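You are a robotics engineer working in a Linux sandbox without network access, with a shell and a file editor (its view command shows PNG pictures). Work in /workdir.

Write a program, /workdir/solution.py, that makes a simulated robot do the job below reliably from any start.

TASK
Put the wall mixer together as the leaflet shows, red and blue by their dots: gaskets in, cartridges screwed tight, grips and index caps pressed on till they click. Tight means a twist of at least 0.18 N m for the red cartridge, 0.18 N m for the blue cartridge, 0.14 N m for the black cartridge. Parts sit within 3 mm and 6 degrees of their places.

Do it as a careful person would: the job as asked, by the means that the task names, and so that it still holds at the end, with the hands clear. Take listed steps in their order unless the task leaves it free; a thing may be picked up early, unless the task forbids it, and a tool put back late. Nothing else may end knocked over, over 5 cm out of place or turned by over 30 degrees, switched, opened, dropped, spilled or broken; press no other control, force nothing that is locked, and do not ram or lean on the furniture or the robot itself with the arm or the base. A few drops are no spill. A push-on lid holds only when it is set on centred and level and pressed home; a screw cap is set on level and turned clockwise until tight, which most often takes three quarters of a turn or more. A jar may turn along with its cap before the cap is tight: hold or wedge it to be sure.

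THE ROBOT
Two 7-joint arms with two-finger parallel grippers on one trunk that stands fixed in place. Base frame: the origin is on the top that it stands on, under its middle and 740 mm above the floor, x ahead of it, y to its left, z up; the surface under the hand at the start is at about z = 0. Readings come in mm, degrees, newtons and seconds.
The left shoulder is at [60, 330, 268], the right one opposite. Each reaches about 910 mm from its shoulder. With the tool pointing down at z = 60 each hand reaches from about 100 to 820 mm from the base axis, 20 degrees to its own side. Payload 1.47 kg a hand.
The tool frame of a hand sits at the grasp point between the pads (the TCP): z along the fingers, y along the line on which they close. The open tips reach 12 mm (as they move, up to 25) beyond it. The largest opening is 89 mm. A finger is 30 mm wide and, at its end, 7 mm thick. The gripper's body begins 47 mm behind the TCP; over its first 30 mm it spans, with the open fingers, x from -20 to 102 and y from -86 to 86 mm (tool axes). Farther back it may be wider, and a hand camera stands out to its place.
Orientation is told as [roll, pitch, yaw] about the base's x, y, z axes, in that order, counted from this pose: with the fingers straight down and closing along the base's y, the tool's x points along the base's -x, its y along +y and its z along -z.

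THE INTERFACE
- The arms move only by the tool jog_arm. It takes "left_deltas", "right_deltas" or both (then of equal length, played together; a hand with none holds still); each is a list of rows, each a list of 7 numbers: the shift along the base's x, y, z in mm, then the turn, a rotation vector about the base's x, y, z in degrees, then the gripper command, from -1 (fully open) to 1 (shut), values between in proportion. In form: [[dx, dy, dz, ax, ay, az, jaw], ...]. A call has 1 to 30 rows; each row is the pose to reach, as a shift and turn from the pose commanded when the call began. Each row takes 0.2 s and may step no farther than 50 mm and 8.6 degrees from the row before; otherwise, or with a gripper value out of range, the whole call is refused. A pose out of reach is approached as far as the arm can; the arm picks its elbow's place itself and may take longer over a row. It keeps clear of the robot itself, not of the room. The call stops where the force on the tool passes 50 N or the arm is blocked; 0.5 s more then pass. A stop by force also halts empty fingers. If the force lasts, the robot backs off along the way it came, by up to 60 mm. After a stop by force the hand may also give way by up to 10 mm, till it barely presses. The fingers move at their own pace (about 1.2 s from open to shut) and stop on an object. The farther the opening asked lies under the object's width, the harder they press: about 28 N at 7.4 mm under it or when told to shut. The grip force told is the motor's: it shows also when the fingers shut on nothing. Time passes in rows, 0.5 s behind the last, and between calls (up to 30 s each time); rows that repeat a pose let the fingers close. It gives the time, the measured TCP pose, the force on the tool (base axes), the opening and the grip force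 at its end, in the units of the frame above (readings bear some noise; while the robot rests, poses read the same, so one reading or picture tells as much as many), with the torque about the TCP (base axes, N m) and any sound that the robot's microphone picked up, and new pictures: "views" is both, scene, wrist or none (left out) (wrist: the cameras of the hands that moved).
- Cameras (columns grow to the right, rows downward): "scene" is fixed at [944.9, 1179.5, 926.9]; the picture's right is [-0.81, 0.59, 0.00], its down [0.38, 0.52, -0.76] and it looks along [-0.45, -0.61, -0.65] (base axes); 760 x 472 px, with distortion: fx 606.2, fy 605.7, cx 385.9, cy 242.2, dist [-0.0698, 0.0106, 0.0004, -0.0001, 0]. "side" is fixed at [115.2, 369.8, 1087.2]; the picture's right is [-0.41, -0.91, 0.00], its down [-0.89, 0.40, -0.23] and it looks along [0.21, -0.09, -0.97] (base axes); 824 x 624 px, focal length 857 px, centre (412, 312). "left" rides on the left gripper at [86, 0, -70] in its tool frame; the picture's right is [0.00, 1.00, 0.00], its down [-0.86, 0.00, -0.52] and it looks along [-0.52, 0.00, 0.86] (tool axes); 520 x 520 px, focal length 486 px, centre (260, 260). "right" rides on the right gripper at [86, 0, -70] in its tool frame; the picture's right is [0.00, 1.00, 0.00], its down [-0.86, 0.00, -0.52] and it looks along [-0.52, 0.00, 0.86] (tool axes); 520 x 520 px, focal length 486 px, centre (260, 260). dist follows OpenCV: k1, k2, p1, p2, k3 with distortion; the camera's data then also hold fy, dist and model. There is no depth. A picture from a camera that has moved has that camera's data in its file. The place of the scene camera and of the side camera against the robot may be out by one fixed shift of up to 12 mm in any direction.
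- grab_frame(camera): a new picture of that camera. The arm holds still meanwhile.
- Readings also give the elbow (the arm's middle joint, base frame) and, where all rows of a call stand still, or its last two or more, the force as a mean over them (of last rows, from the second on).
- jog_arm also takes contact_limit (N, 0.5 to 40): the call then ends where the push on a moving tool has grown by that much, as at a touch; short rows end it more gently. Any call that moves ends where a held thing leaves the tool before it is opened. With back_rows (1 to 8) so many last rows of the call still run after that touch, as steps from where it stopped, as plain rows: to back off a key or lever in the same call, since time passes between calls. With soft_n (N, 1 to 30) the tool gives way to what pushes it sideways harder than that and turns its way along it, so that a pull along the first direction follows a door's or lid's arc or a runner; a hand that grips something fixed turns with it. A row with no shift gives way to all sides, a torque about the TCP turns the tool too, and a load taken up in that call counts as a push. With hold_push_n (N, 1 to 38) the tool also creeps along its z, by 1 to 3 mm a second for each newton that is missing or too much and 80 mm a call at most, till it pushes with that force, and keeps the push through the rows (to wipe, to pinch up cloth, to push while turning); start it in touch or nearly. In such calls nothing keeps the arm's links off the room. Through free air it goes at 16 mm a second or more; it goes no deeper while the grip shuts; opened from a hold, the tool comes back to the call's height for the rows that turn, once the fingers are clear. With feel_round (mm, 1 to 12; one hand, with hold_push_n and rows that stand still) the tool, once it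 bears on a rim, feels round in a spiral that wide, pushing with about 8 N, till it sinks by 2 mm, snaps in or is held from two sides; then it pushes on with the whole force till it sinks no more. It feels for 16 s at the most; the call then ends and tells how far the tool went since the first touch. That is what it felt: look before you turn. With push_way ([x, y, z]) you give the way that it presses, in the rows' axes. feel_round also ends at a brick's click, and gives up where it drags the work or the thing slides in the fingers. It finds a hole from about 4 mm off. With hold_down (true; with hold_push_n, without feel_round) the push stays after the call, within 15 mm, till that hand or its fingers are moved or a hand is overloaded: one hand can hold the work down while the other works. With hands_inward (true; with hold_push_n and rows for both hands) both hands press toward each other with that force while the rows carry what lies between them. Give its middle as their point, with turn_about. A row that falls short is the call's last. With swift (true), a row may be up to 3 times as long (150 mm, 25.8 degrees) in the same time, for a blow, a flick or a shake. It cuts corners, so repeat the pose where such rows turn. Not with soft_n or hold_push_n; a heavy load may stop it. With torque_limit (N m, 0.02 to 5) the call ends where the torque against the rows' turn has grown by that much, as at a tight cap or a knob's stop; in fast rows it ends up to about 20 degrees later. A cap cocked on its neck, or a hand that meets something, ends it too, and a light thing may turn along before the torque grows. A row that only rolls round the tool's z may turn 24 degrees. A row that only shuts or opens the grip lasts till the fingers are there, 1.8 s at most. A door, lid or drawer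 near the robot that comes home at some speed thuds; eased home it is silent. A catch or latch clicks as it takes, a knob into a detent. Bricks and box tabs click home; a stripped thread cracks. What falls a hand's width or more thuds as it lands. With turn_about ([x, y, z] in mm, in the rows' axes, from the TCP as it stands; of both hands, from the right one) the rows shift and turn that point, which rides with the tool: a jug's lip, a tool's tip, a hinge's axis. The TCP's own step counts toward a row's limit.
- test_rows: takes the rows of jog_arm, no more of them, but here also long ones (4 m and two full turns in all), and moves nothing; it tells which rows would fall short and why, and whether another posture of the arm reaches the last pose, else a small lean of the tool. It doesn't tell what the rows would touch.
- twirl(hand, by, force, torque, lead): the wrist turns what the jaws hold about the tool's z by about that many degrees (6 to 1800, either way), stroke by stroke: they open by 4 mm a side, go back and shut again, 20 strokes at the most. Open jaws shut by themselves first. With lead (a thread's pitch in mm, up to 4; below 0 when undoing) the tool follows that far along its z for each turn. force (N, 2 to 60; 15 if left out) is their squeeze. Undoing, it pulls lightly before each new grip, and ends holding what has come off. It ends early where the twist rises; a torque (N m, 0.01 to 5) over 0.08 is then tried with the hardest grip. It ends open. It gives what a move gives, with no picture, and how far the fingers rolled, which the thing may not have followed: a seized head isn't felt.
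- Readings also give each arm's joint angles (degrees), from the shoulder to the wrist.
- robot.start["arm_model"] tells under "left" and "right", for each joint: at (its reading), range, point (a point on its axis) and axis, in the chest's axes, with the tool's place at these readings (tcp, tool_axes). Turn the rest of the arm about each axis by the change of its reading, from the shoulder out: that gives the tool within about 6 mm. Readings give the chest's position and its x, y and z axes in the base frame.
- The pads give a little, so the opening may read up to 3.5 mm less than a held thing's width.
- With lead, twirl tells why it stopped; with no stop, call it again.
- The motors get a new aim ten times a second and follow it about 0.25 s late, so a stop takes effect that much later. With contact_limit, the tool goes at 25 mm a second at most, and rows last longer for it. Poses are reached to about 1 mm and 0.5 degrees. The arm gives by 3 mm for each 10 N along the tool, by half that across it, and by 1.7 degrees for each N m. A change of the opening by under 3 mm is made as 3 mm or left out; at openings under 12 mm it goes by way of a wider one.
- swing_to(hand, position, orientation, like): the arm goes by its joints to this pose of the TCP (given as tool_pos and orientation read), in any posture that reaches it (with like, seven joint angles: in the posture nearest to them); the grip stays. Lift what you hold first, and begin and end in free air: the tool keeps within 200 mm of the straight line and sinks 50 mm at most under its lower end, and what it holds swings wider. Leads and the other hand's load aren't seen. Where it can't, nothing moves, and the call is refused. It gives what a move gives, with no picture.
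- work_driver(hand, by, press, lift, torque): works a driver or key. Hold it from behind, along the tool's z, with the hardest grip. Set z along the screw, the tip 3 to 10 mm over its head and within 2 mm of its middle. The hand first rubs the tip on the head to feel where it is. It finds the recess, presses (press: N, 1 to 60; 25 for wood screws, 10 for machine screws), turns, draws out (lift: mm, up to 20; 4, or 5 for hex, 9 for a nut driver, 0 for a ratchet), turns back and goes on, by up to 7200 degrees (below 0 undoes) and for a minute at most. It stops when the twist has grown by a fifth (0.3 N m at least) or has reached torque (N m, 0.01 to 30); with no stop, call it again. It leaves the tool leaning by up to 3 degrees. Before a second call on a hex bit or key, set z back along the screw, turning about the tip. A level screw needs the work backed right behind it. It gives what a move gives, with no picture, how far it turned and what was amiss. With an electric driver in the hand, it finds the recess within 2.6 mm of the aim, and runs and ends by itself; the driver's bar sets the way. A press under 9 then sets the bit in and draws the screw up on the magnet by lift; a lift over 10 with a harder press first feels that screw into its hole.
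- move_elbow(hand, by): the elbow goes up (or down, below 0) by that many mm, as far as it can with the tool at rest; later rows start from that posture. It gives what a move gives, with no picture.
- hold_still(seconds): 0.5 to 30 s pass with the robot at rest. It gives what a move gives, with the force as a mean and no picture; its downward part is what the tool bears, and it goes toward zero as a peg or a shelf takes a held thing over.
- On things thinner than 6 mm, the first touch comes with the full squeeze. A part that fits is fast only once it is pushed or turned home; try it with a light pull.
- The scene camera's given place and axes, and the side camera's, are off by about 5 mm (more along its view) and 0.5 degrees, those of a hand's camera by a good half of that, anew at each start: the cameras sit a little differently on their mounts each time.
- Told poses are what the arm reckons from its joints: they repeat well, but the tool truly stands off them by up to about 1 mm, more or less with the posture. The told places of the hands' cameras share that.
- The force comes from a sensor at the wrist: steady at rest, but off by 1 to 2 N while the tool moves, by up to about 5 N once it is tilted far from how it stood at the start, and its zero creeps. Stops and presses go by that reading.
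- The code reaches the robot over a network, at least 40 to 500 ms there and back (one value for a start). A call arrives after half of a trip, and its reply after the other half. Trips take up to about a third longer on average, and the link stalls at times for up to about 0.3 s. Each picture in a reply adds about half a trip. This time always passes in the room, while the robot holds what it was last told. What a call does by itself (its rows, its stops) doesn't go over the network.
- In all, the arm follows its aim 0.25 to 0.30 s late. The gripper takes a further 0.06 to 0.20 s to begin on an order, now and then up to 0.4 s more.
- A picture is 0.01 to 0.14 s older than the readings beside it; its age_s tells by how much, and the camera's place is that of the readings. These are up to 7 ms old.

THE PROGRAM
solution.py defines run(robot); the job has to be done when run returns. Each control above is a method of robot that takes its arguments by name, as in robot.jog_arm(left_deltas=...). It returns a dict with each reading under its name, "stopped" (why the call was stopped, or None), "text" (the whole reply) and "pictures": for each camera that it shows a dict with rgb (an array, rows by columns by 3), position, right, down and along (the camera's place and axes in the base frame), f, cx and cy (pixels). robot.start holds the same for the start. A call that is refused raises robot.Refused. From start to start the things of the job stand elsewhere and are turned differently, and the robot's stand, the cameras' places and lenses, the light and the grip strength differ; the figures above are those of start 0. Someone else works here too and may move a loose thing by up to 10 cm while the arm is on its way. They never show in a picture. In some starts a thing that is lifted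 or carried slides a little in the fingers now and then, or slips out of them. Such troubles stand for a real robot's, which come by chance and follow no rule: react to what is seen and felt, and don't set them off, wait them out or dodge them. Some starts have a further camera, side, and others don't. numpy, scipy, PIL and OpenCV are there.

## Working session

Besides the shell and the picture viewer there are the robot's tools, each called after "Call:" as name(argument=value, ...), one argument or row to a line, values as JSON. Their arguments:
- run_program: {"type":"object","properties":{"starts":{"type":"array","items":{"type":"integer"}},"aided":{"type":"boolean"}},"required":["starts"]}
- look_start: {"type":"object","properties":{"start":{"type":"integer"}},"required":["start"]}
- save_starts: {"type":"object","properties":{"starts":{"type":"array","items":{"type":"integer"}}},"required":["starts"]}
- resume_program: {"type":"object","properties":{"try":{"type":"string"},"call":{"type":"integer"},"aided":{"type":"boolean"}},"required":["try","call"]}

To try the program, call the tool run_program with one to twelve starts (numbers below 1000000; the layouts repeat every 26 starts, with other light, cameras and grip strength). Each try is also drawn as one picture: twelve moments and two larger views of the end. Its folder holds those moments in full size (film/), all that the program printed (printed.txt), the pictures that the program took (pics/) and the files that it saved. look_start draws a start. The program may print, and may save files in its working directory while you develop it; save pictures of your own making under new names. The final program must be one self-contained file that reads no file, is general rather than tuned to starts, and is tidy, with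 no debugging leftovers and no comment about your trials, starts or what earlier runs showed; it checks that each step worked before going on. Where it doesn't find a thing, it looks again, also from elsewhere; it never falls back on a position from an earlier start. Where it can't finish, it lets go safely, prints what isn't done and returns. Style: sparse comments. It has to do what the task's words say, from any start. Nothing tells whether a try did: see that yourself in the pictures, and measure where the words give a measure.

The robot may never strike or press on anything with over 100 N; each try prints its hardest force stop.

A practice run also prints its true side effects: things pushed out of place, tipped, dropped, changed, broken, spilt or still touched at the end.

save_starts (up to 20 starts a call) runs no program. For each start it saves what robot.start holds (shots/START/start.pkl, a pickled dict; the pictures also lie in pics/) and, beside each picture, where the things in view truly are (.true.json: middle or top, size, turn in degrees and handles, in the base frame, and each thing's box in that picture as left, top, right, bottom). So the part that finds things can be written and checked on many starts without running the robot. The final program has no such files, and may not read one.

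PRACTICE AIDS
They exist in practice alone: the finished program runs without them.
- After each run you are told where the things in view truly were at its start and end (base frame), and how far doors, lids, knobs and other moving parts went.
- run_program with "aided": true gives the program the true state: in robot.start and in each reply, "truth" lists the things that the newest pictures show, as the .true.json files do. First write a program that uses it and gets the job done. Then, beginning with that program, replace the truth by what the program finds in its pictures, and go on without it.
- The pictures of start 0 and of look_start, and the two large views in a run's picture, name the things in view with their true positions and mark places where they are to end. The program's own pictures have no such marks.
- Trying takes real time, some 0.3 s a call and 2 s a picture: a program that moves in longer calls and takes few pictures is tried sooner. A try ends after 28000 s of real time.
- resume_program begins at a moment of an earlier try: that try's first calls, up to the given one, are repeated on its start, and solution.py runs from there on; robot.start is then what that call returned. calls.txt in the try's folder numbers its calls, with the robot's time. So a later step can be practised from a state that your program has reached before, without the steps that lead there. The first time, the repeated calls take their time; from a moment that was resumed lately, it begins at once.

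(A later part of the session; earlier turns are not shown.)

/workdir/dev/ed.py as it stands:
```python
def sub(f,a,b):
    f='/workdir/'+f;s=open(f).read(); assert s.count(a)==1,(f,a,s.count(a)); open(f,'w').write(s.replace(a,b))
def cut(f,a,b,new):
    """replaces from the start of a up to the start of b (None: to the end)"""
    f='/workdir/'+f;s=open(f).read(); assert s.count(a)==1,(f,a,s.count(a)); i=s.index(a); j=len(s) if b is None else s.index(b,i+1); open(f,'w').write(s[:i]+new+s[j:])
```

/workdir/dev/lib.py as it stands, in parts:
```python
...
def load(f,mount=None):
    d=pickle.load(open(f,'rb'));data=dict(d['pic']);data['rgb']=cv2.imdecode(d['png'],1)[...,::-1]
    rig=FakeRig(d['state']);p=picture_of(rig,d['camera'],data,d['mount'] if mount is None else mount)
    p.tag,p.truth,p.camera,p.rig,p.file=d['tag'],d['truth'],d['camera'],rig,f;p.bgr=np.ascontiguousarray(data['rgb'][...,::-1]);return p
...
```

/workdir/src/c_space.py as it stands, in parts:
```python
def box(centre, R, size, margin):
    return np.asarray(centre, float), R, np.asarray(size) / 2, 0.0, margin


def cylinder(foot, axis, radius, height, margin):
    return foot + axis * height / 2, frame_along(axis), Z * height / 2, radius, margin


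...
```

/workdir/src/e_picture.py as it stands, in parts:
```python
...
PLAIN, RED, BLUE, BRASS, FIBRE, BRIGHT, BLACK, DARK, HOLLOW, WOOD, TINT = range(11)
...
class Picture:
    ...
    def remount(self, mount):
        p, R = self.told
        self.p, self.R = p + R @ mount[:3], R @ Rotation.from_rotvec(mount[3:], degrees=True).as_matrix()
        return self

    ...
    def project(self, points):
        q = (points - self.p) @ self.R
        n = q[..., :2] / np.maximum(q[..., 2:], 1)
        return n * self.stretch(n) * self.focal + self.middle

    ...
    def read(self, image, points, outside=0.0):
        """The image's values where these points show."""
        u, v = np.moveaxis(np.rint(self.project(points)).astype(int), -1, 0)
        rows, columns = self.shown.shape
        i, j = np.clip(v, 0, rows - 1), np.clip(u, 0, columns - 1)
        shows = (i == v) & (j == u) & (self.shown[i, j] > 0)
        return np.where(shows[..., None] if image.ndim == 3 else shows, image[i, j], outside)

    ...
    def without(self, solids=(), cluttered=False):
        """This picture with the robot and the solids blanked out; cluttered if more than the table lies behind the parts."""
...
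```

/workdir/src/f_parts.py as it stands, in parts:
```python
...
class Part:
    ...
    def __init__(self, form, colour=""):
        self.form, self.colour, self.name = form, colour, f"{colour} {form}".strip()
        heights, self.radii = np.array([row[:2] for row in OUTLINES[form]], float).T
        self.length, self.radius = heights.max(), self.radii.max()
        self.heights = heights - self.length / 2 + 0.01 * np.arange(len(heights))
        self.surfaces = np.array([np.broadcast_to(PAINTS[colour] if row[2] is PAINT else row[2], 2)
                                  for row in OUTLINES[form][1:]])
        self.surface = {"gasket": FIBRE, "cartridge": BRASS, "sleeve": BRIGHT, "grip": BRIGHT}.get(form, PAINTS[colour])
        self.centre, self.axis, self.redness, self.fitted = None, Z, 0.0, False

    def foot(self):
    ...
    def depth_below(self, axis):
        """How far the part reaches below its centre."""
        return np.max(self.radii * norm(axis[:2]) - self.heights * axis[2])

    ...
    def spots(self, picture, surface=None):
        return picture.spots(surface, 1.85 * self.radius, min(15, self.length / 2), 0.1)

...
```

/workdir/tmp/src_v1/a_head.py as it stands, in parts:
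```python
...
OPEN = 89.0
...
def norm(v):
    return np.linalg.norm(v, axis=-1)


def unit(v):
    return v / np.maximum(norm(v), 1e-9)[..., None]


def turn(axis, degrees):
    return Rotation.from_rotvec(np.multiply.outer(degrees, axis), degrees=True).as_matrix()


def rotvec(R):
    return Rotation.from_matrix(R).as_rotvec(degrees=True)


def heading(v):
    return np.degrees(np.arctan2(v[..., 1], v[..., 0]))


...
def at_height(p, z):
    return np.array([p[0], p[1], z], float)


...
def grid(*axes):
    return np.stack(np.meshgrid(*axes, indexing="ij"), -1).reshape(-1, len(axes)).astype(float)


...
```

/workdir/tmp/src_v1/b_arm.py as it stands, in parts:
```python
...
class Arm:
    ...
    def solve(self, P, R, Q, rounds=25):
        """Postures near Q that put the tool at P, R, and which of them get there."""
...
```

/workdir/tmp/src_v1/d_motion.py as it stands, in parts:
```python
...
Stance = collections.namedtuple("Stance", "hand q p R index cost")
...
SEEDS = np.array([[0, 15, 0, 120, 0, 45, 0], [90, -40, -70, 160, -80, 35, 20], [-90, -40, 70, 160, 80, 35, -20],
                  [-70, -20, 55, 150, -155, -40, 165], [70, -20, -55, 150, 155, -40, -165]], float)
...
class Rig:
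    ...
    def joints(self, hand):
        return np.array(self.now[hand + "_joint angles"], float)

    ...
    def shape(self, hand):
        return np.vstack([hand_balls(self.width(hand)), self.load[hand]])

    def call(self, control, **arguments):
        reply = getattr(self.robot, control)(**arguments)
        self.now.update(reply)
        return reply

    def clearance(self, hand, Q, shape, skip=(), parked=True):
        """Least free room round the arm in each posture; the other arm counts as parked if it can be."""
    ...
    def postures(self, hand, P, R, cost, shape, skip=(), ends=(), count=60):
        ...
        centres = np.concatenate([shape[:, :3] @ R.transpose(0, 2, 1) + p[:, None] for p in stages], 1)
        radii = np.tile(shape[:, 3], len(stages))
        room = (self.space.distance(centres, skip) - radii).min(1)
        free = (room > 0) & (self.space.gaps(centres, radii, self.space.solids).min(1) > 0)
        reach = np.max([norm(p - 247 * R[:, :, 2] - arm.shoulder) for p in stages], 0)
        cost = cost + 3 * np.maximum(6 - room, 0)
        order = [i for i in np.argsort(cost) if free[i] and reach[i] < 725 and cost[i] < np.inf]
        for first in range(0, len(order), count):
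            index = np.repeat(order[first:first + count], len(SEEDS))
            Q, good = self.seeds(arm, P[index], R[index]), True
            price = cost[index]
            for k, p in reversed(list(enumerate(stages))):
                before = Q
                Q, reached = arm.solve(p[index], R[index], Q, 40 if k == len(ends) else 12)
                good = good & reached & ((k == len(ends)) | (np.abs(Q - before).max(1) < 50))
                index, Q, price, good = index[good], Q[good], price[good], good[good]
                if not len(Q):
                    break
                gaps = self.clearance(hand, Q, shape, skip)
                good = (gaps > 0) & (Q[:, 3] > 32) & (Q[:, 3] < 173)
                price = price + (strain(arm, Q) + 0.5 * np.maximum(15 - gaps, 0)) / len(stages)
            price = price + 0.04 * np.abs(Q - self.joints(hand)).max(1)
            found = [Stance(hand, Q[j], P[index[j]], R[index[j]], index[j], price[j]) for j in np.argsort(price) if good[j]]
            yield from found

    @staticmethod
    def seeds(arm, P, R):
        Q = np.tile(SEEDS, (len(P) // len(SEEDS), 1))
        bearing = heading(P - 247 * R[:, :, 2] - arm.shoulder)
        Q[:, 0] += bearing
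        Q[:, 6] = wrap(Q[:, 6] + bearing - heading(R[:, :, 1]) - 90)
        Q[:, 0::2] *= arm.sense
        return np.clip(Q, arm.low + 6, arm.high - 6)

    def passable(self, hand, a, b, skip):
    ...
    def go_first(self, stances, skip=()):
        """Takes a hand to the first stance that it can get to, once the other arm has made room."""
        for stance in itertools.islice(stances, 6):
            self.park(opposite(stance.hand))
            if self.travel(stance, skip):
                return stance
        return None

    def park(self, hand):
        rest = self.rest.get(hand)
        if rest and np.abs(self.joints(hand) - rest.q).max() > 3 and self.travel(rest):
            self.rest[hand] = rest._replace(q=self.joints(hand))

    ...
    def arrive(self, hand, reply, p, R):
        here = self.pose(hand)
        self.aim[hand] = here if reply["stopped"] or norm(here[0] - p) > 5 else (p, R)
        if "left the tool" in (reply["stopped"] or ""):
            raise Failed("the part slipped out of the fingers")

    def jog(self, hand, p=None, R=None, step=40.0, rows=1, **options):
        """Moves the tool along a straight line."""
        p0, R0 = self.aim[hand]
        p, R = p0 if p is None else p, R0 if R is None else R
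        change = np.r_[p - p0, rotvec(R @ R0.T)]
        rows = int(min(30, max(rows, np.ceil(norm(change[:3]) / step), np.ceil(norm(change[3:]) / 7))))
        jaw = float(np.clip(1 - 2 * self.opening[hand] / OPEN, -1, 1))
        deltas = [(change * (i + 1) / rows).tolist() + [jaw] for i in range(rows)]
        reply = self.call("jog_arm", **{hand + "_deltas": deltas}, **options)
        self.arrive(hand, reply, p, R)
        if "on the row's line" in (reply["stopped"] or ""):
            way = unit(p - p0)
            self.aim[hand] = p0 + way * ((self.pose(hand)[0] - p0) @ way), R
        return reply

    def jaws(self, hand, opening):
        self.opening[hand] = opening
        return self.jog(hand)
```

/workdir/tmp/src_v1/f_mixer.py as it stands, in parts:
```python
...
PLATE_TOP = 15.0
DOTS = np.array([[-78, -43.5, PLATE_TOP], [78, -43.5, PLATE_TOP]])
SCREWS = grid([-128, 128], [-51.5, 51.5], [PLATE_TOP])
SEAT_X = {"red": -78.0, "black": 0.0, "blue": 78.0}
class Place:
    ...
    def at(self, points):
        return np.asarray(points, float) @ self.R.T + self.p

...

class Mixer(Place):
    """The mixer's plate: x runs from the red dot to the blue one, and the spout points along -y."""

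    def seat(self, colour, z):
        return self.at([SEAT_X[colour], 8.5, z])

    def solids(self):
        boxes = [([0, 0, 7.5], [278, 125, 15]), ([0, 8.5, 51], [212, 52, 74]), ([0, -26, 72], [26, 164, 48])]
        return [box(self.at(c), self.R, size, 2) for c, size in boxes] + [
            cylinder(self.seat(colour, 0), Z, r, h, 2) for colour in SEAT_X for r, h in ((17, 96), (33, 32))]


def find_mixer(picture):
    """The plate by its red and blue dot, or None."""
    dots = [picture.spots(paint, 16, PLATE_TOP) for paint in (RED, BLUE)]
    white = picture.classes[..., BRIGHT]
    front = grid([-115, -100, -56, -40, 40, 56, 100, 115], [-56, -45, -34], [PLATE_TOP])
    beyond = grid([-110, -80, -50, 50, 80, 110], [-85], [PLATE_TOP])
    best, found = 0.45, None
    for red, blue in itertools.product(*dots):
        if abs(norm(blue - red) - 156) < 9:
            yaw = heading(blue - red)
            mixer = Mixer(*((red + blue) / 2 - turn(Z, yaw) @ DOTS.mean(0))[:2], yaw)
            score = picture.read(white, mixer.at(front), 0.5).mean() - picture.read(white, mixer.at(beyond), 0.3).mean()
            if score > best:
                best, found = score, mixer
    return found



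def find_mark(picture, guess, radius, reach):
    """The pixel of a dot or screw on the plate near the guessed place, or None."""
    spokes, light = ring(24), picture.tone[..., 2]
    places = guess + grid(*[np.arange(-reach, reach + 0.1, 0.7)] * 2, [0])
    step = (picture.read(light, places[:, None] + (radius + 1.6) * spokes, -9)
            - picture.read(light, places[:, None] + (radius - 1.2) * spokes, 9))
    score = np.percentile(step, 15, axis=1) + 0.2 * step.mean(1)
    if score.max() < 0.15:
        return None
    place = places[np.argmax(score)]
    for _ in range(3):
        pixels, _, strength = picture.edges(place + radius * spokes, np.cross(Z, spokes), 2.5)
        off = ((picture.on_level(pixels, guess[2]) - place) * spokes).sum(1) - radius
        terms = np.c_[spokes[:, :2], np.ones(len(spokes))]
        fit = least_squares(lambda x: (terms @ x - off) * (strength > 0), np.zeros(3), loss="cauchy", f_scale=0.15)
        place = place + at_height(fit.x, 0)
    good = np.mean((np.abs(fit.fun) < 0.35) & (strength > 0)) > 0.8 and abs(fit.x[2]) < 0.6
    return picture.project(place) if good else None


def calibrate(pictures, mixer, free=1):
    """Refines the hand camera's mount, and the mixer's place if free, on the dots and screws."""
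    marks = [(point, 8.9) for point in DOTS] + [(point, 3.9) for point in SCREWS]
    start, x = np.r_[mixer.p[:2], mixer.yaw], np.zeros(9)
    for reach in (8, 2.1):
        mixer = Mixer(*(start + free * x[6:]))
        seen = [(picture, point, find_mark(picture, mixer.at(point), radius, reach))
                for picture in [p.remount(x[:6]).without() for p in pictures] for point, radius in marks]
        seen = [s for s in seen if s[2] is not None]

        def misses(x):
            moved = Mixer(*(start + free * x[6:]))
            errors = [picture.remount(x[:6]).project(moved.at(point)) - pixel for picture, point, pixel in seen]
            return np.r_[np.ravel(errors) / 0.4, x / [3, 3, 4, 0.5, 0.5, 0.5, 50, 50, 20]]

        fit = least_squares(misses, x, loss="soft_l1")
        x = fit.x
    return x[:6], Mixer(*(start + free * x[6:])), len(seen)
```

View /workdir/tmp/m.png

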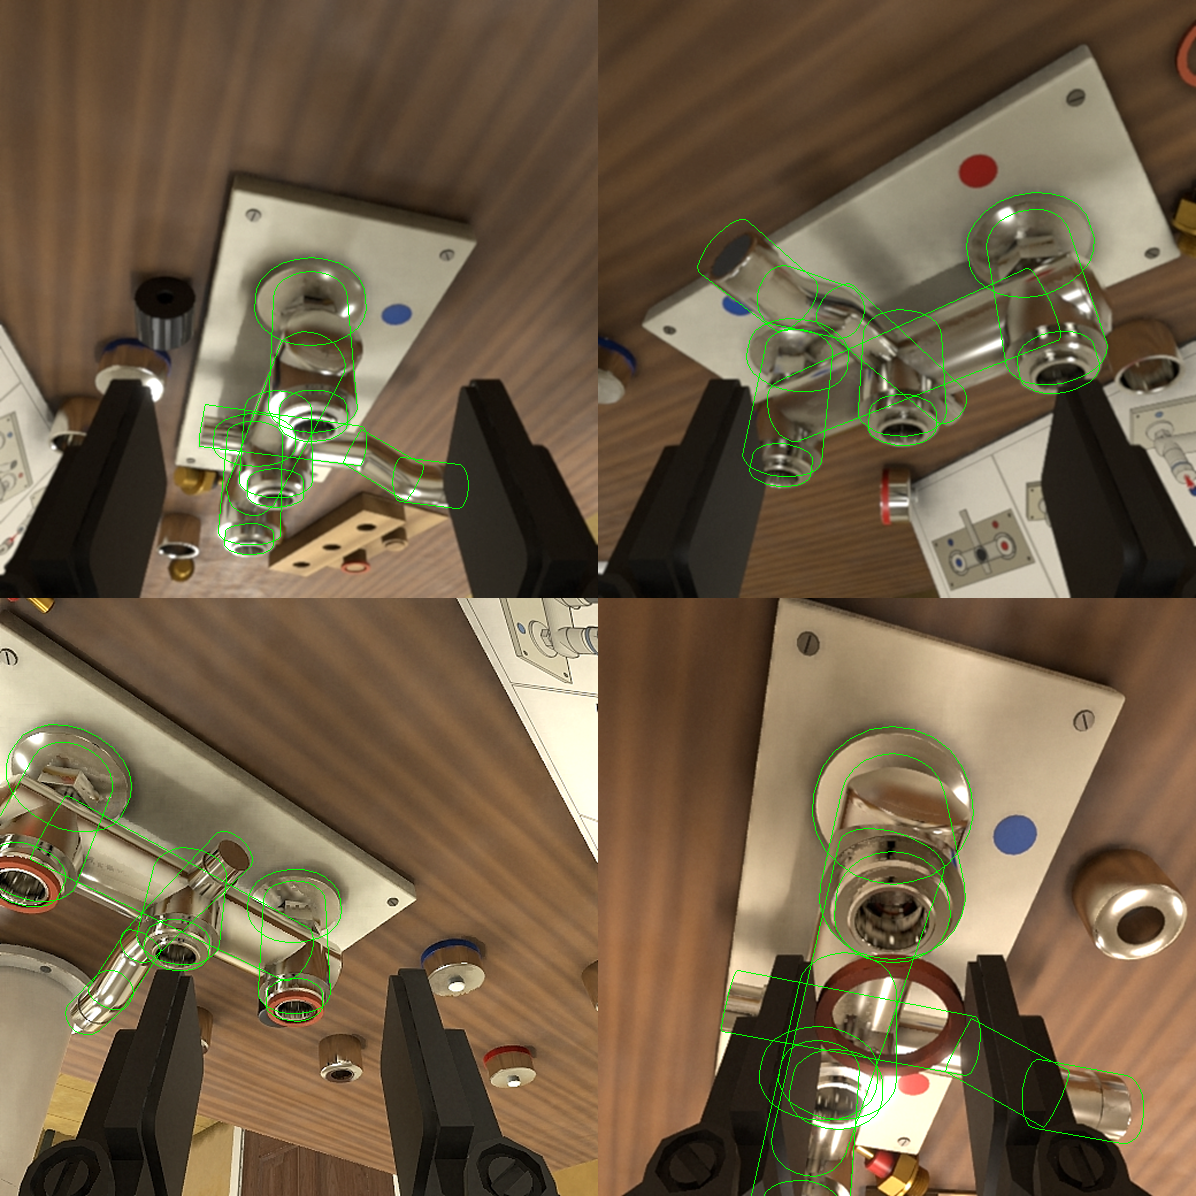

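```bash
cd /workdir && cp -r src tmp/src_v2 && PYTHONPATH=dev python3 - <<'E'
from ed import *
# ---- mixer
cut('src/f_mixer.py','class Mixer(Place):','def find_mark','''class Mixer(Place):
    """The mixer's plate, with the spout along -y; sense is 1 where the blue dot lies towards +x, else -1."""

    def __init__(self, x, y, yaw, sense=1):
        super().__init__(x, y, yaw)
        self.sense = sense

    def seat(self, colour, z):
        return self.at([self.sense * SEAT_X[colour], 8.5, z])

    def solids(self):
        pipes = [([-102, 8.5, 58], [102, 8.5, 58], 19), ([0, 54, 58], [0, -45, 58], 12),
                 ([0, -40, 59], [0, -78, 78], 12), ([0, -70, 77], [0, -111, 77], 13)]
        pipes += [([x, 8.5, low], [x, 8.5, high], radius) for x in SEAT_X.values()
                  for low, high, radius in ((15 if x else 40, 88, 21), (88, 96, 16), (15, 24, 31)) if x or high > 24]
        return [box(self.at([0, 0, 7.5]), self.R, [278, 125, PLATE_TOP], 2)] + [
            cylinder(a, unit(b - a), radius, norm(b - a), 2) for (a, b), radius in ((self.at(p[:2]), p[2]) for p in pipes)]


def find_mixer(picture):
    """The plate by its red and blue dot, or None."""
    dots = [picture.spots(paint, 16, PLATE_TOP) for paint in (RED, BLUE)]
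    white = picture.classes[..., BRIGHT]
    front = grid([-115, -100, -56, -40, 40, 56, 100, 115], [-56, -45, -34], [PLATE_TOP])
    beyond = grid([-110, -80, -50, 50, 80, 110], [-85], [PLATE_TOP])
    best, found = 0.45, None
    for red, blue, sense in itertools.product(*dots, (1, -1)):
        if abs(norm(blue - red) - 156) < 9:
            yaw = heading(sense * (blue - red))
            mixer = Mixer(*((red + blue) / 2 - turn(Z, yaw) @ DOTS.mean(0))[:2], yaw, sense)
            score = picture.read(white, mixer.at(front), 0.5).mean() - picture.read(white, mixer.at(beyond), 0.3).mean()
            if score > best:
                best, found = score, mixer
    return found


''')
cut('src/f_mixer.py','def calibrate(',None,'''def calibrate(pictures, mixer, doubt):
    """Refines the hand camera's mount, and the mixer's place within about doubt mm, on the dots and screws."""
    def moved(x):
        return Mixer(*(mixer.p[:2] + x[6:8]), mixer.yaw + x[8], mixer.sense)

    def misses(x):
        errors = [picture.remount(x[:6]).project(moved(x).at(point)) - pixel for picture, point, pixel in seen]
        return np.r_[np.ravel(errors) / 0.4, x / [3, 3, 4, 0.5, 0.5, 0.5, doubt, doubt, doubt / 4]]

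    marks, x = [(point, 8.9) for point in DOTS] + [(point, 3.9) for point in SCREWS], np.zeros(9)
    for reach in (8, 2.1):
        seen = [(picture, point, find_mark(picture, moved(x).at(point), radius, reach))
                for picture in [p.remount(x[:6]).without() for p in pictures] for point, radius in marks]
        seen = [s for s in seen if s[2] is not None]
        x = least_squares(misses, x, loss="soft_l1").x
    return x[:6], moved(x), len(seen)
''')
# ---- motion
sub('src/d_motion.py','''            index = np.repeat(order[first:first + count], len(SEEDS))
            Q, good = self.seeds(arm, P[index], R[index]), True''','''            index = np.repeat(order[first:first + count], len(SEEDS) + 1)
            Q, good = self.seeds(hand, P[index], R[index]), True''')
sub('src/d_motion.py','''            price = price + 0.04 * np.abs(Q - self.joints(hand)).max(1)
            found = [Stance(hand, Q[j], P[index[j]], R[index[j]], index[j], price[j]) for j in np.argsort(price) if good[j]]
            yield from found

    @staticmethod
    def seeds(arm, P, R):
        Q = np.tile(SEEDS, (len(P) // len(SEEDS), 1))
''','''            price = price + (0.25 if len(self.load[hand]) else 0.04) * np.abs(Q - self.joints(hand)).max(1)
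            yield from (Stance(hand, Q[j], P[index[j]], R[index[j]], index[j], price[j]) for j in np.argsort(price) if good[j])

    def seeds(self, hand, P, R):
        arm, Q = self.arms[hand], np.resize(np.vstack([np.zeros(7), SEEDS]), (len(P), 7))
''')
sub('src/d_motion.py','''        Q[:, 0::2] *= arm.sense
''','''        Q[:, 0::2] *= arm.sense
        Q[::len(SEEDS) + 1] = self.joints(hand)
''')
sub('src/d_motion.py','''    def park(self, hand):''','''    def low_path(self, stance):
        """Tool poses in short steps that lead to the stance, no higher than the things on the way call for."""
        (p, R), shape = self.aim[stance.hand], self.shape(stance.hand)
        spin, lifts = rotvec(stance.R @ R.T), np.arange(0, 240, 6)
        share = np.linspace(0, 1, int(max(norm(stance.p - p) / 10, norm(spin) / 6)) + 2)
        P = np.linspace(*(at_height(end, min(p[2], stance.p[2])) for end in (p, stance.p)), len(share))
        centres = shape[:, :3] @ (turn(spin, share) @ R).transpose(0, 2, 1) + P[:, None]
        blocked = self.space.gaps(centres[:, None] + lifts[:, None, None] * Z, shape[:, 3]).min(2) < 8
        need = maximum_filter(((lifts + 6) * blocked).max(1), 3)
        P = np.vstack([p, P + need[:, None] * Z, stance.p])
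        P[:, 2] = np.minimum(np.maximum.accumulate(P[:, 2]), np.maximum.accumulate(P[::-1, 2])[::-1])
        path = np.c_[P, np.r_[0, share, 1]]
        rows = np.r_[0, np.cumsum(np.maximum(norm(np.diff(P, axis=0)) / 15, np.diff(path[:, 3]) * norm(spin) / 6))]
        path = np.array([np.interp(np.linspace(0, rows[-1], int(rows[-1]) + 2)[1:], rows, column) for column in path.T])
        return path[:3].T, turn(spin, path[3]) @ R

    def glide(self, stance):
        """Goes slowly along the low path if the arm can follow it; tells whether it got there."""
        hand, (P, R) = stance.hand, self.low_path(stance)
        Q = [self.joints(hand)]
        for pose in zip(P, R):
            (q,), (reached,) = self.arms[hand].solve(*pose, [Q[-1]], 8)
            if not reached or np.abs(q - Q[-1]).max() > 20:
                return False
            Q.append(q)
        gaps = self.clearance(hand, np.array(Q), self.shape(hand), parked=False)
        if np.abs(Q[-1] - stance.q).max() > 70 or gaps.min() < min(gaps[0], gaps[-1], 0) - 1:
            return False
        for first in range(0, len(P), 30):
            self.follow(hand, P[first:first + 30], R[first:first + 30])
            if norm(self.pose(hand)[0] - P[:first + 30][-1]) > 3:
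                return False
        return True

    def carry_to(self, stances):
        stances = list(itertools.islice(stances, 10))
        return next((stance for stance in stances if self.glide(stance)), None) or self.go_first(stances)

    def park(self, hand):''')
cut('src/d_motion.py','    def jog(self','    def jaws','''    def follow(self, hand, P, R, **options):
        p0, R0 = self.aim[hand]
        jaw = np.full(len(P), np.clip(1 - 2 * self.opening[hand] / OPEN, -1, 1))
        reply = self.call("jog_arm", **{hand + "_deltas": np.c_[P - p0, rotvec(R @ R0.T), jaw].tolist()}, **options)
        self.arrive(hand, reply, P[-1], R[-1])
        return reply

    def jog(self, hand, p=None, R=None, step=40.0, rows=1, **options):
        """Moves the tool along a straight line; tells whether it ended at a touch."""
        p0, R0 = self.aim[hand]
        p, spin = p0 if p is None else p, np.zeros(3) if R is None else rotvec(R @ R0.T)
        rows = int(min(30, max(rows, np.ceil(norm(p - p0) / step), np.ceil(norm(spin) / 7))))
        share = np.arange(1, rows + 1) / rows
        reply = self.follow(hand, p0 + np.outer(share, p - p0), turn(spin, share) @ R0, **options)
        if "on the row's line" in (reply["stopped"] or ""):
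            way = unit(p - p0)
            self.aim[hand] = p0 + way * ((self.pose(hand)[0] - p0) @ way), turn(spin, 1) @ R0
        return bool(reply["stopped"])

''')
sub('src/f_parts.py','''        return np.max(self.radii * norm(axis[:2]) - self.heights * axis[2])''','''        return np.max(self.radii * norm(axis[..., None, :2]) - self.heights * axis[..., 2:], -1)''')
sub('src/f_parts.py','''        self.centre, self.axis, self.redness, self.fitted = None, Z, 0.0, False
''','''        self.centre, self.axis, self.redness = None, Z, 0.0
        self.examined, self.missed, self.fitted = False, [], None
''')
E
grep -h "SEATED\|STEP" runs/026_start{3,5,6,7}/printed.txt | grep -A1 gasket | grep -v "^--" | head -20; grep -h "out of reach" runs/026_*/printed.txt | cut -c1-600 | head -3; grep -h -A22 "STEP grip red 0" runs/026_start3/printed.txt | cut -c1-420
```

```text
STEP gasket red 0
STEP gasket red 1
   SEATED 0.22 0.83 [0.9 1.1 0.1] [0.55 0.39 0.08] [0.3 4.2]
STEP gasket blue 0
STEP gasket blue 1
STEP gasket blue 2
   SEATED 0.20 0.84 [ 0.  -1.  -0.1] [ 0.56  0.53 -0.48] [4.2 3. ]
STEP gasket red 0
   SEATED 0.22 0.75 [-0.9 -0.1  0.3] [ 0.81 -0.2   2.34] [-0.3 -0.4]
STEP gasket blue 0
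   SEATED 0.21 0.76 [ 0.  -0.9 -0.4] [-0.32 -0.46  1.96] [ 4.4 -1.1]
STEP gasket red 0
   SEATED 0.21 0.77 [-0.9 -0.9  0.7] [1.17 0.45 2.4 ] [-3.5  1.8]
STEP gasket blue 0
STEP cartridge red 0
STEP gasket red 0
   SEATED 0.19 0.75 [0.  0.9 0.3] [ 0.37  0.3  -0.52] [5.7 1.3]
STEP gasket blue 0
   SEATED 0.09 0.73 [-0.9 -0.9 -0.7] [-0.86 -0.6   2.58] [  2.1 -10.3]
   #269 693 jog_a l [167.6, 277.0, 73.1] [0, -10, -165] F [0.4, 0.2, 0.0] w 58.0 0.0  ["left hand out of reach, approached as far as the arm can: row 1 (row 1: the arm would meet the robot's body; short by 4.0 mm and 0.0 degrees)"]
   #270 694 jog_a l [167.5, 277.0, 73.1] [0, -10, -165] F [0.3, 0.4, -0.2] w 58.0 0.1 {'contact_limit': 5} ["left hand out of reach, approached as far as the arm can: row 1 (row 1: the arm would meet the robot's body; short by 4.0 mm and 0.0 degrees)"]
   #276 701 jog_a l [167.6, 276.7, 73.7] [0, -10, -165] F [0.4, 0.3, 0.0] w 56.8 0.0  ["left hand out of reach, approached as far as the arm can: row 1 (row 1: the arm would meet the robot's body; short by 4.0 mm and 0.0 degrees)"]
STEP grip red 0
   #320 770 swing r [270.7, -741.9, 99.9] [0, 0, -105] q [-57, 10, -6, 128, 2, 42, -139]  dq 6 F [-0.1, 0.0, -0.5] w 54.5 0.0  ['head pan, tilt: [-29.4, 61.2]']
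   #321 771 jog_a r [270.6, -741.9, 99.5] [0, 0, -105] F [0.0, 0.0, -0.6] w 57.7 0.1  ['head pan, tilt: [-29.4, 61.2]']
   pic 64 fetch 
   seen [('grip', [269, -742, 15], 1.6, np.float64(29.7))]
   #323 773 jog_a r [269.4, -742.4, 67.9] [0, 0, -105] F [-0.6, 0.3, -0.8] w 57.7 0.0  ['head pan, tilt: [-29.4, 61.2]']
   #324 776 jog_a r [269.5, -741.7, 29.3] [0, 0, -105] F [-0.1, -0.1, -0.2] w 57.7 0.1 {'contact_limit': 5} ['head pan, tilt: [-29.4, 61.2]']
   #325 778 jog_a r [269.4, -741.8, 29.6] [0, 0, -105] F [-0.4, -0.1, 0.1] w 44.7 28.4  ['head pan, tilt: [-29.4, 61.2]']
   #326 779 jog_a r [269.1, -741.4, 46.2] [0, 0, -105] F [0.1, 0.0, -0.8] w 44.7 27.8  ['head pan, tilt: [-29.4, 61.2]']
   #327 781 jog_a r [268.9, -741.1, 89.9] [0, 0, -105] F [-0.2, 0.3, -1.1] w 44.7 28.0  ['head pan, tilt: [-29.4, 61.2]']
   pic 65 check_hold true red banded grip off [-1.   0.3  0.3] tilt 0
   HOLD 0.61 0.79 [ 0.1 -0.  14.6] [0. 0. 0.] [ 1.08  0.19 -1.1 ] 0.4
   #329 784 swing r [298.7, -270.5, 202.5] [0, 0, -30] q [14, -46, 0, 159, 0, 68, -136]  dq 0 F [-0.1, -0.2, -0.8] w 44.7 28.0  ['head pan, tilt: [-29.4, 61.2]']
   pic 66 check_hold true red banded grip off [-2.  -0.6 -0.1] tilt 0
   HOLD 0.26 0.48 [ 0.1 -0.  14.6] [-0.6  0.6 -0.5] [ 1.36 -0.   -2.32] 1.3
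   #331 786 jog_a r [298.8, -271.2, 173.0] [0, 0, -30] F [0.1, 0.0, -0.9] w 44.7 28.1  ['head pan, tilt: [-29.4, 61.2]']
   #332 789 jog_a r [299.2, -271.2, 157.8] [0, 0, -30] F [-0.2, 0.1, -0.2] w 44.7 27.8 {'contact_limit': 3} ['head pan, tilt: [-29.4, 61.2]', 'stopped in row 13 (right hand): the force on the tool changed by as much as was asked']
   FOOT 128.2
   #333 795 jog_a r [299.8, -271.5, 157.7] [0, 0, -30] F [-0.3, -0.1, 0.6] w 44.7 28.2 {'hold_push_n': 16, 'feel_round': 3} ['the right tool went since the first touch: [-0.4, -0.7, 0.2]', 'head pan, tilt: [-29.4, 61.2]', 'stopped in row 4 (right hand): it sank and bears again, or is held from two sides']
   FOOT 128.1
   #334 797 jog_a r [299.8, -271.5, 157.6] [0, 0, -30] F [-0.1, -0.1, -0.7] w 59.2 0.1  ['head pan, tilt: [-29.4, 61.2]']
   #335 798 jog_a r [299.9, -271.6, 199.6] [0, 0, -30] F [-0.3, 0.3, -0.9] w 59.2 0.0  ['head pan, tilt: [-29.4, 61.2]']
   #336 800 jog_a r [299.8, -271.6, 199.8] [0, 0, -30] F [-0.4, 0.2, -0.9] w 0.0 22.9  ['head pan, tilt: [-29.4, 61.2]']
```

```bash
cd /workdir && for s in 1 2 3 5 6 7 8; do awk '/^STEP/{g=($2=="gasket")} g&&/HOLD|check_hold/' runs/026_start$s/printed.txt | paste - - | cut -c1-170 | sed 's/check_hold true fibre gasket//' ; done | head -40; grep -h -B3 "TOP" runs/026_start3/printed.txt | grep "TOP\|hold_push" | cut -c1-330 | head -8;  grep -h "TOP" runs/026_start[2-8]/printed.txt | paste - - | tr -s ' \t' ' ' | tr '\n' ';'
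```

```text
   pic 17  off [-0.7  0.8  0.5] tilt 0	   HOLD 0.83 0.99 [-0.1  0.  20. ] [0. 0. 0.] [-0.48 -0.09  0.29] -1.2
   pic 18  off [0.2 0.4 0.2] tilt 0	   HOLD 0.78 0.98 [-0.1  0.  20. ] [ 0. -1. -0.] [-0.35 -0.53  0.22] -1.0
   pic 21  off [ 0.5  1.2 -0.1] tilt 0	   HOLD 0.90 0.97 [-0.1 -0.  20.7] [-0. -0.  0.] [-0.23 -0.04  0.45] -1.3
   pic 22  off [-0.   0.2 -0.2] tilt 0	   HOLD 0.71 0.97 [-0.1 -0.  20.7] [ 0.  0. -0.] [-0.2  -0.06  0.03] -1.1
   pic 17  off [-0.7 -0.3 -0. ] tilt 0	   HOLD 0.86 1.00 [-0.5  0.  20.8] [ 0. -0.  0.] [-0.07 -0.19 -0.35] -1.2
   pic 20  off [-0.7 -0.2 -0.2] tilt 0	   HOLD 0.86 0.98 [-0.1 -0.  20.2] [-0. -0.  0.] [-0.29 -0.14  0.27] -1.1
   pic 21  off [ 0.1 -0.3 -0.3] tilt 0	   HOLD 0.70 0.99 [-0.1 -0.  20.2] [0. 0. 0.] [-0.17 -0.02  0.1 ] -1.0
   pic 24  off [ 0.4 -0.3  0.4] tilt 0	   HOLD 0.91 0.99 [-0.1  0.  20.4] [-0.  0. -0.] [ 0.06 -0.23  0.2 ] -1.0
   pic 17  off [-0.7  1.   0.8] tilt 0	   HOLD 0.77 0.98 [ 0.3 -0.  20.7] [0.6 0.6 0.5] [0.38 0.39 0.58] -1.3
   pic 20  off [ 1.5 -0.3  0.2] tilt 0	   HOLD 0.82 0.98 [-0.5 -0.  20.1] [0.9 0.6 0.9] [ 1.21  0.45 -0.23] -1.5
   pic 21  off [-1.2  0.6  0.8] tilt 0	   HOLD 0.43 0.95 [-0.5 -0.  20.1] [0.5 0.8 0.4] [0.49 0.87 0.42] -1.1
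   pic 24  off [-1.4  0.8  0. ] tilt 0	   HOLD 0.84 0.99 [ 0.1  0.  21.1] [ 0.  0. -0.] [-0.33  0.31  0.53] -1.4
   pic 27  off [-1.2  0.6 -0.4] tilt 0	   HOLD 0.78 0.98 [ 0.3  0.  20.5] [ 0. -0.  0.] [-0.06  0.31  0.14] -1.5
   pic 30  off [-1.3  0.7  0.2] tilt 0	   HOLD 0.76 0.98 [-3.2  0.  20.4] [0.2 1.4 0.2] [-0.27  0.37  0.13] -1.5
   pic 31  off [-0.5 -0.6  0.3] tilt 0	   HOLD 0.68 0.98 [-3.2  0.  20.4] [-0.3 -0.9 -0.2] [-0.14 -0.66  0.21] -1.6
   pic 18  off [0.5 0.5 1. ] tilt 0	   HOLD 0.78 0.99 [-0.2  0.  20.3] [ 0.6 -0.6  0.5] [-0.41  0.    1.57] -1.5
   pic 19  off [1.1 0.2 1.1] tilt 0	   HOLD 0.78 0.98 [-0.2  0.  20.3] [ 1.  -0.2  1. ] [-0.06 -0.26  1.62] -1.4
   pic 22  off [ 1.   0.2 -0.1] tilt 0	   HOLD 0.87 0.98 [ 0.1 -0.  20.8] [-0. -0. -0.] [0.04 0.19 0.06] -1.0
   pic 23  off [-0.6 -0.5  0.1] tilt 0	   HOLD 0.08 0.71 [ 0.1 -0.  20.8] [ 1.1 -1.7  1. ] [-0.61 -0.14 -0.09] -1.1
   pic 17  off [-0.2  0.4  0.9] tilt 0	   HOLD 0.83 0.99 [-0.2  0.  20.3] [ 1.  -0.2  1. ] [0.25 0.04 1.3 ] -1.0
   pic 18  off [ 0.3 -0.7  1.6] tilt 0	   HOLD 0.78 0.98 [-0.2  0.  20.3] [ 1.  -0.2  1. ] [ 0.59 -0.44  1.13] -0.8
   pic 21  off [-0.2 -0.7  0.7] tilt 0	   HOLD 0.91 0.97 [-0.4  0.  20.5] [-0.  0.  0.] [-0.29 -0.49  0.3 ] -1.0
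   pic 22  off [-0.8 -0.2 -0.3] tilt 0	   HOLD 0.76 0.98 [-0.4  0.  20.5] [-0.  0. -0.] [-0.36 -0.14 -0.02] -1.0
   pic 17  off [-0.8  0.5 -0.1] tilt 3	   HOLD 0.83 0.98 [ 0.5 -0.  20.6] [0. 0. 0.] [-1.03  0.11  0.8 ] -1.3
   pic 18  off [-1.5  0.3 -0.1] tilt 3	   HOLD 0.72 0.97 [ 0.5 -0.  20.6] [ 0. -0.  0.] [-0.7  -0.08  0.39] -1.0
   pic 21  off [-0.1  0.2 -0.1] tilt 0	   HOLD 0.82 0.99 [ 0.5  0.  20.3] [ 0. -0.  0.] [-0.27 -0.05  0.16] -1.1
   pic 22  off [-0.6  0.1  0.2] tilt 0	   HOLD 0.12 0.91 [ 0.5  0.  20.3] [-1.5  0.9 -1.4] [-0.83  0.1   0.12] -1.4
   pic 17  off [ 0.6  0.3 -1.1] tilt 0	   HOLD 0.84 0.99 [-0.1  0.  20.9] [ 0.1 -1.4  0.1] [-0.13 -0.75 -0.2 ] -1.3
   pic 20  off [ 1.   0.4 -0.2] tilt 0	   HOLD 0.84 0.98 [ 0.4  0.  20.9] [ 0.6 -0.6  0.6] [-0.24 -0.44  0.72] -1.2
   pic 21  off [ 0.4  0.7 -0.5] tilt 0	   HOLD 0.80 1.00 [ 0.4  0.  20.9] [-0. -0.  0.] [-0.17 -0.66  0.29] -1.2
   pic 24  off [ 0.8  1.  -0.5] tilt 0	   HOLD 0.79 0.99 [ 0.  -0.  20.2] [-0. -0.  0.] [ 0.05 -0.26  0.35] -1.0
   pic 25  off [-0.1  0.2 -0.1] tilt 0	   HOLD 0.73 0.98 [ 0.  -0.  20.2] [-0. -0.  0.] [-0.06 -0.28  0.37] -1.1
   TOP 157.4
   #338 808 jog_a r [301.1, -271.1, 180.3] [0, 0, -30] F [-17.9, -4.1, 37.8] w 0.0 21.8 {'hold_push_n': 38} ['head pan, tilt: [-29.4, 61.2]', 'heard: snap']
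   TOP 156.1
   TOP 154.6
   #360 852 jog_a r [300.6, -348.5, 177.4] [0, 0, -45] F [-17.7, 2.8, 37.9] w 0.0 21.6 {'hold_push_n': 38} ['head pan, tilt: [-29.4, 61.2]', 'heard: snap']
   TOP 153.2
   TOP 157.6
   #381 899 jog_a r [301.6, -427.9, 180.4] [0, 0, -60] F [-17.1, 5.4, 39.1] w 0.0 22.1 {'hold_push_n': 38} ['head pan, tilt: [-29.4, 61.2]', 'heard: snap']
 TOP 157.6 TOP 156.4; TOP 147.0 TOP 146.9; TOP 157.7 TOP 156.5; TOP 161.3 TOP 160.5; TOP 162.8 TOP 160.8; TOP 157.4 TOP 156.1; TOP 154.6 TOP 153.2; TOP 157.6 TOP 156.2; TOP 162.1 TOP 160.2; TOP 162.0 TOP 160.4; TOP 147.1 TOP 146.9; TOP 157.8 TOP 156.3; TOP 147.7 TOP 129.0; TOP 161.2 TOP 160.5; TOP 158.0 TOP 156.9; TOP 155.1 TOP 153.6; TOP 157.9 TOP 156.6; TOP 162.8 TOP 160.8; TOP 162.8 TOP 160.7; TOP 157.9 TOP 156.5; TOP 153.9 TOP 153.5; TOP 157.7 TOP 156.6; TOP 161.3 TOP 160.5; TOP 162.4 TOP 160.5; TOP 155.2 TOP 153.4; TOP 157.7 TOP 157.3; TOP 147.2 TOP 138.0; TOP 163.6 TOP 160.7;
```

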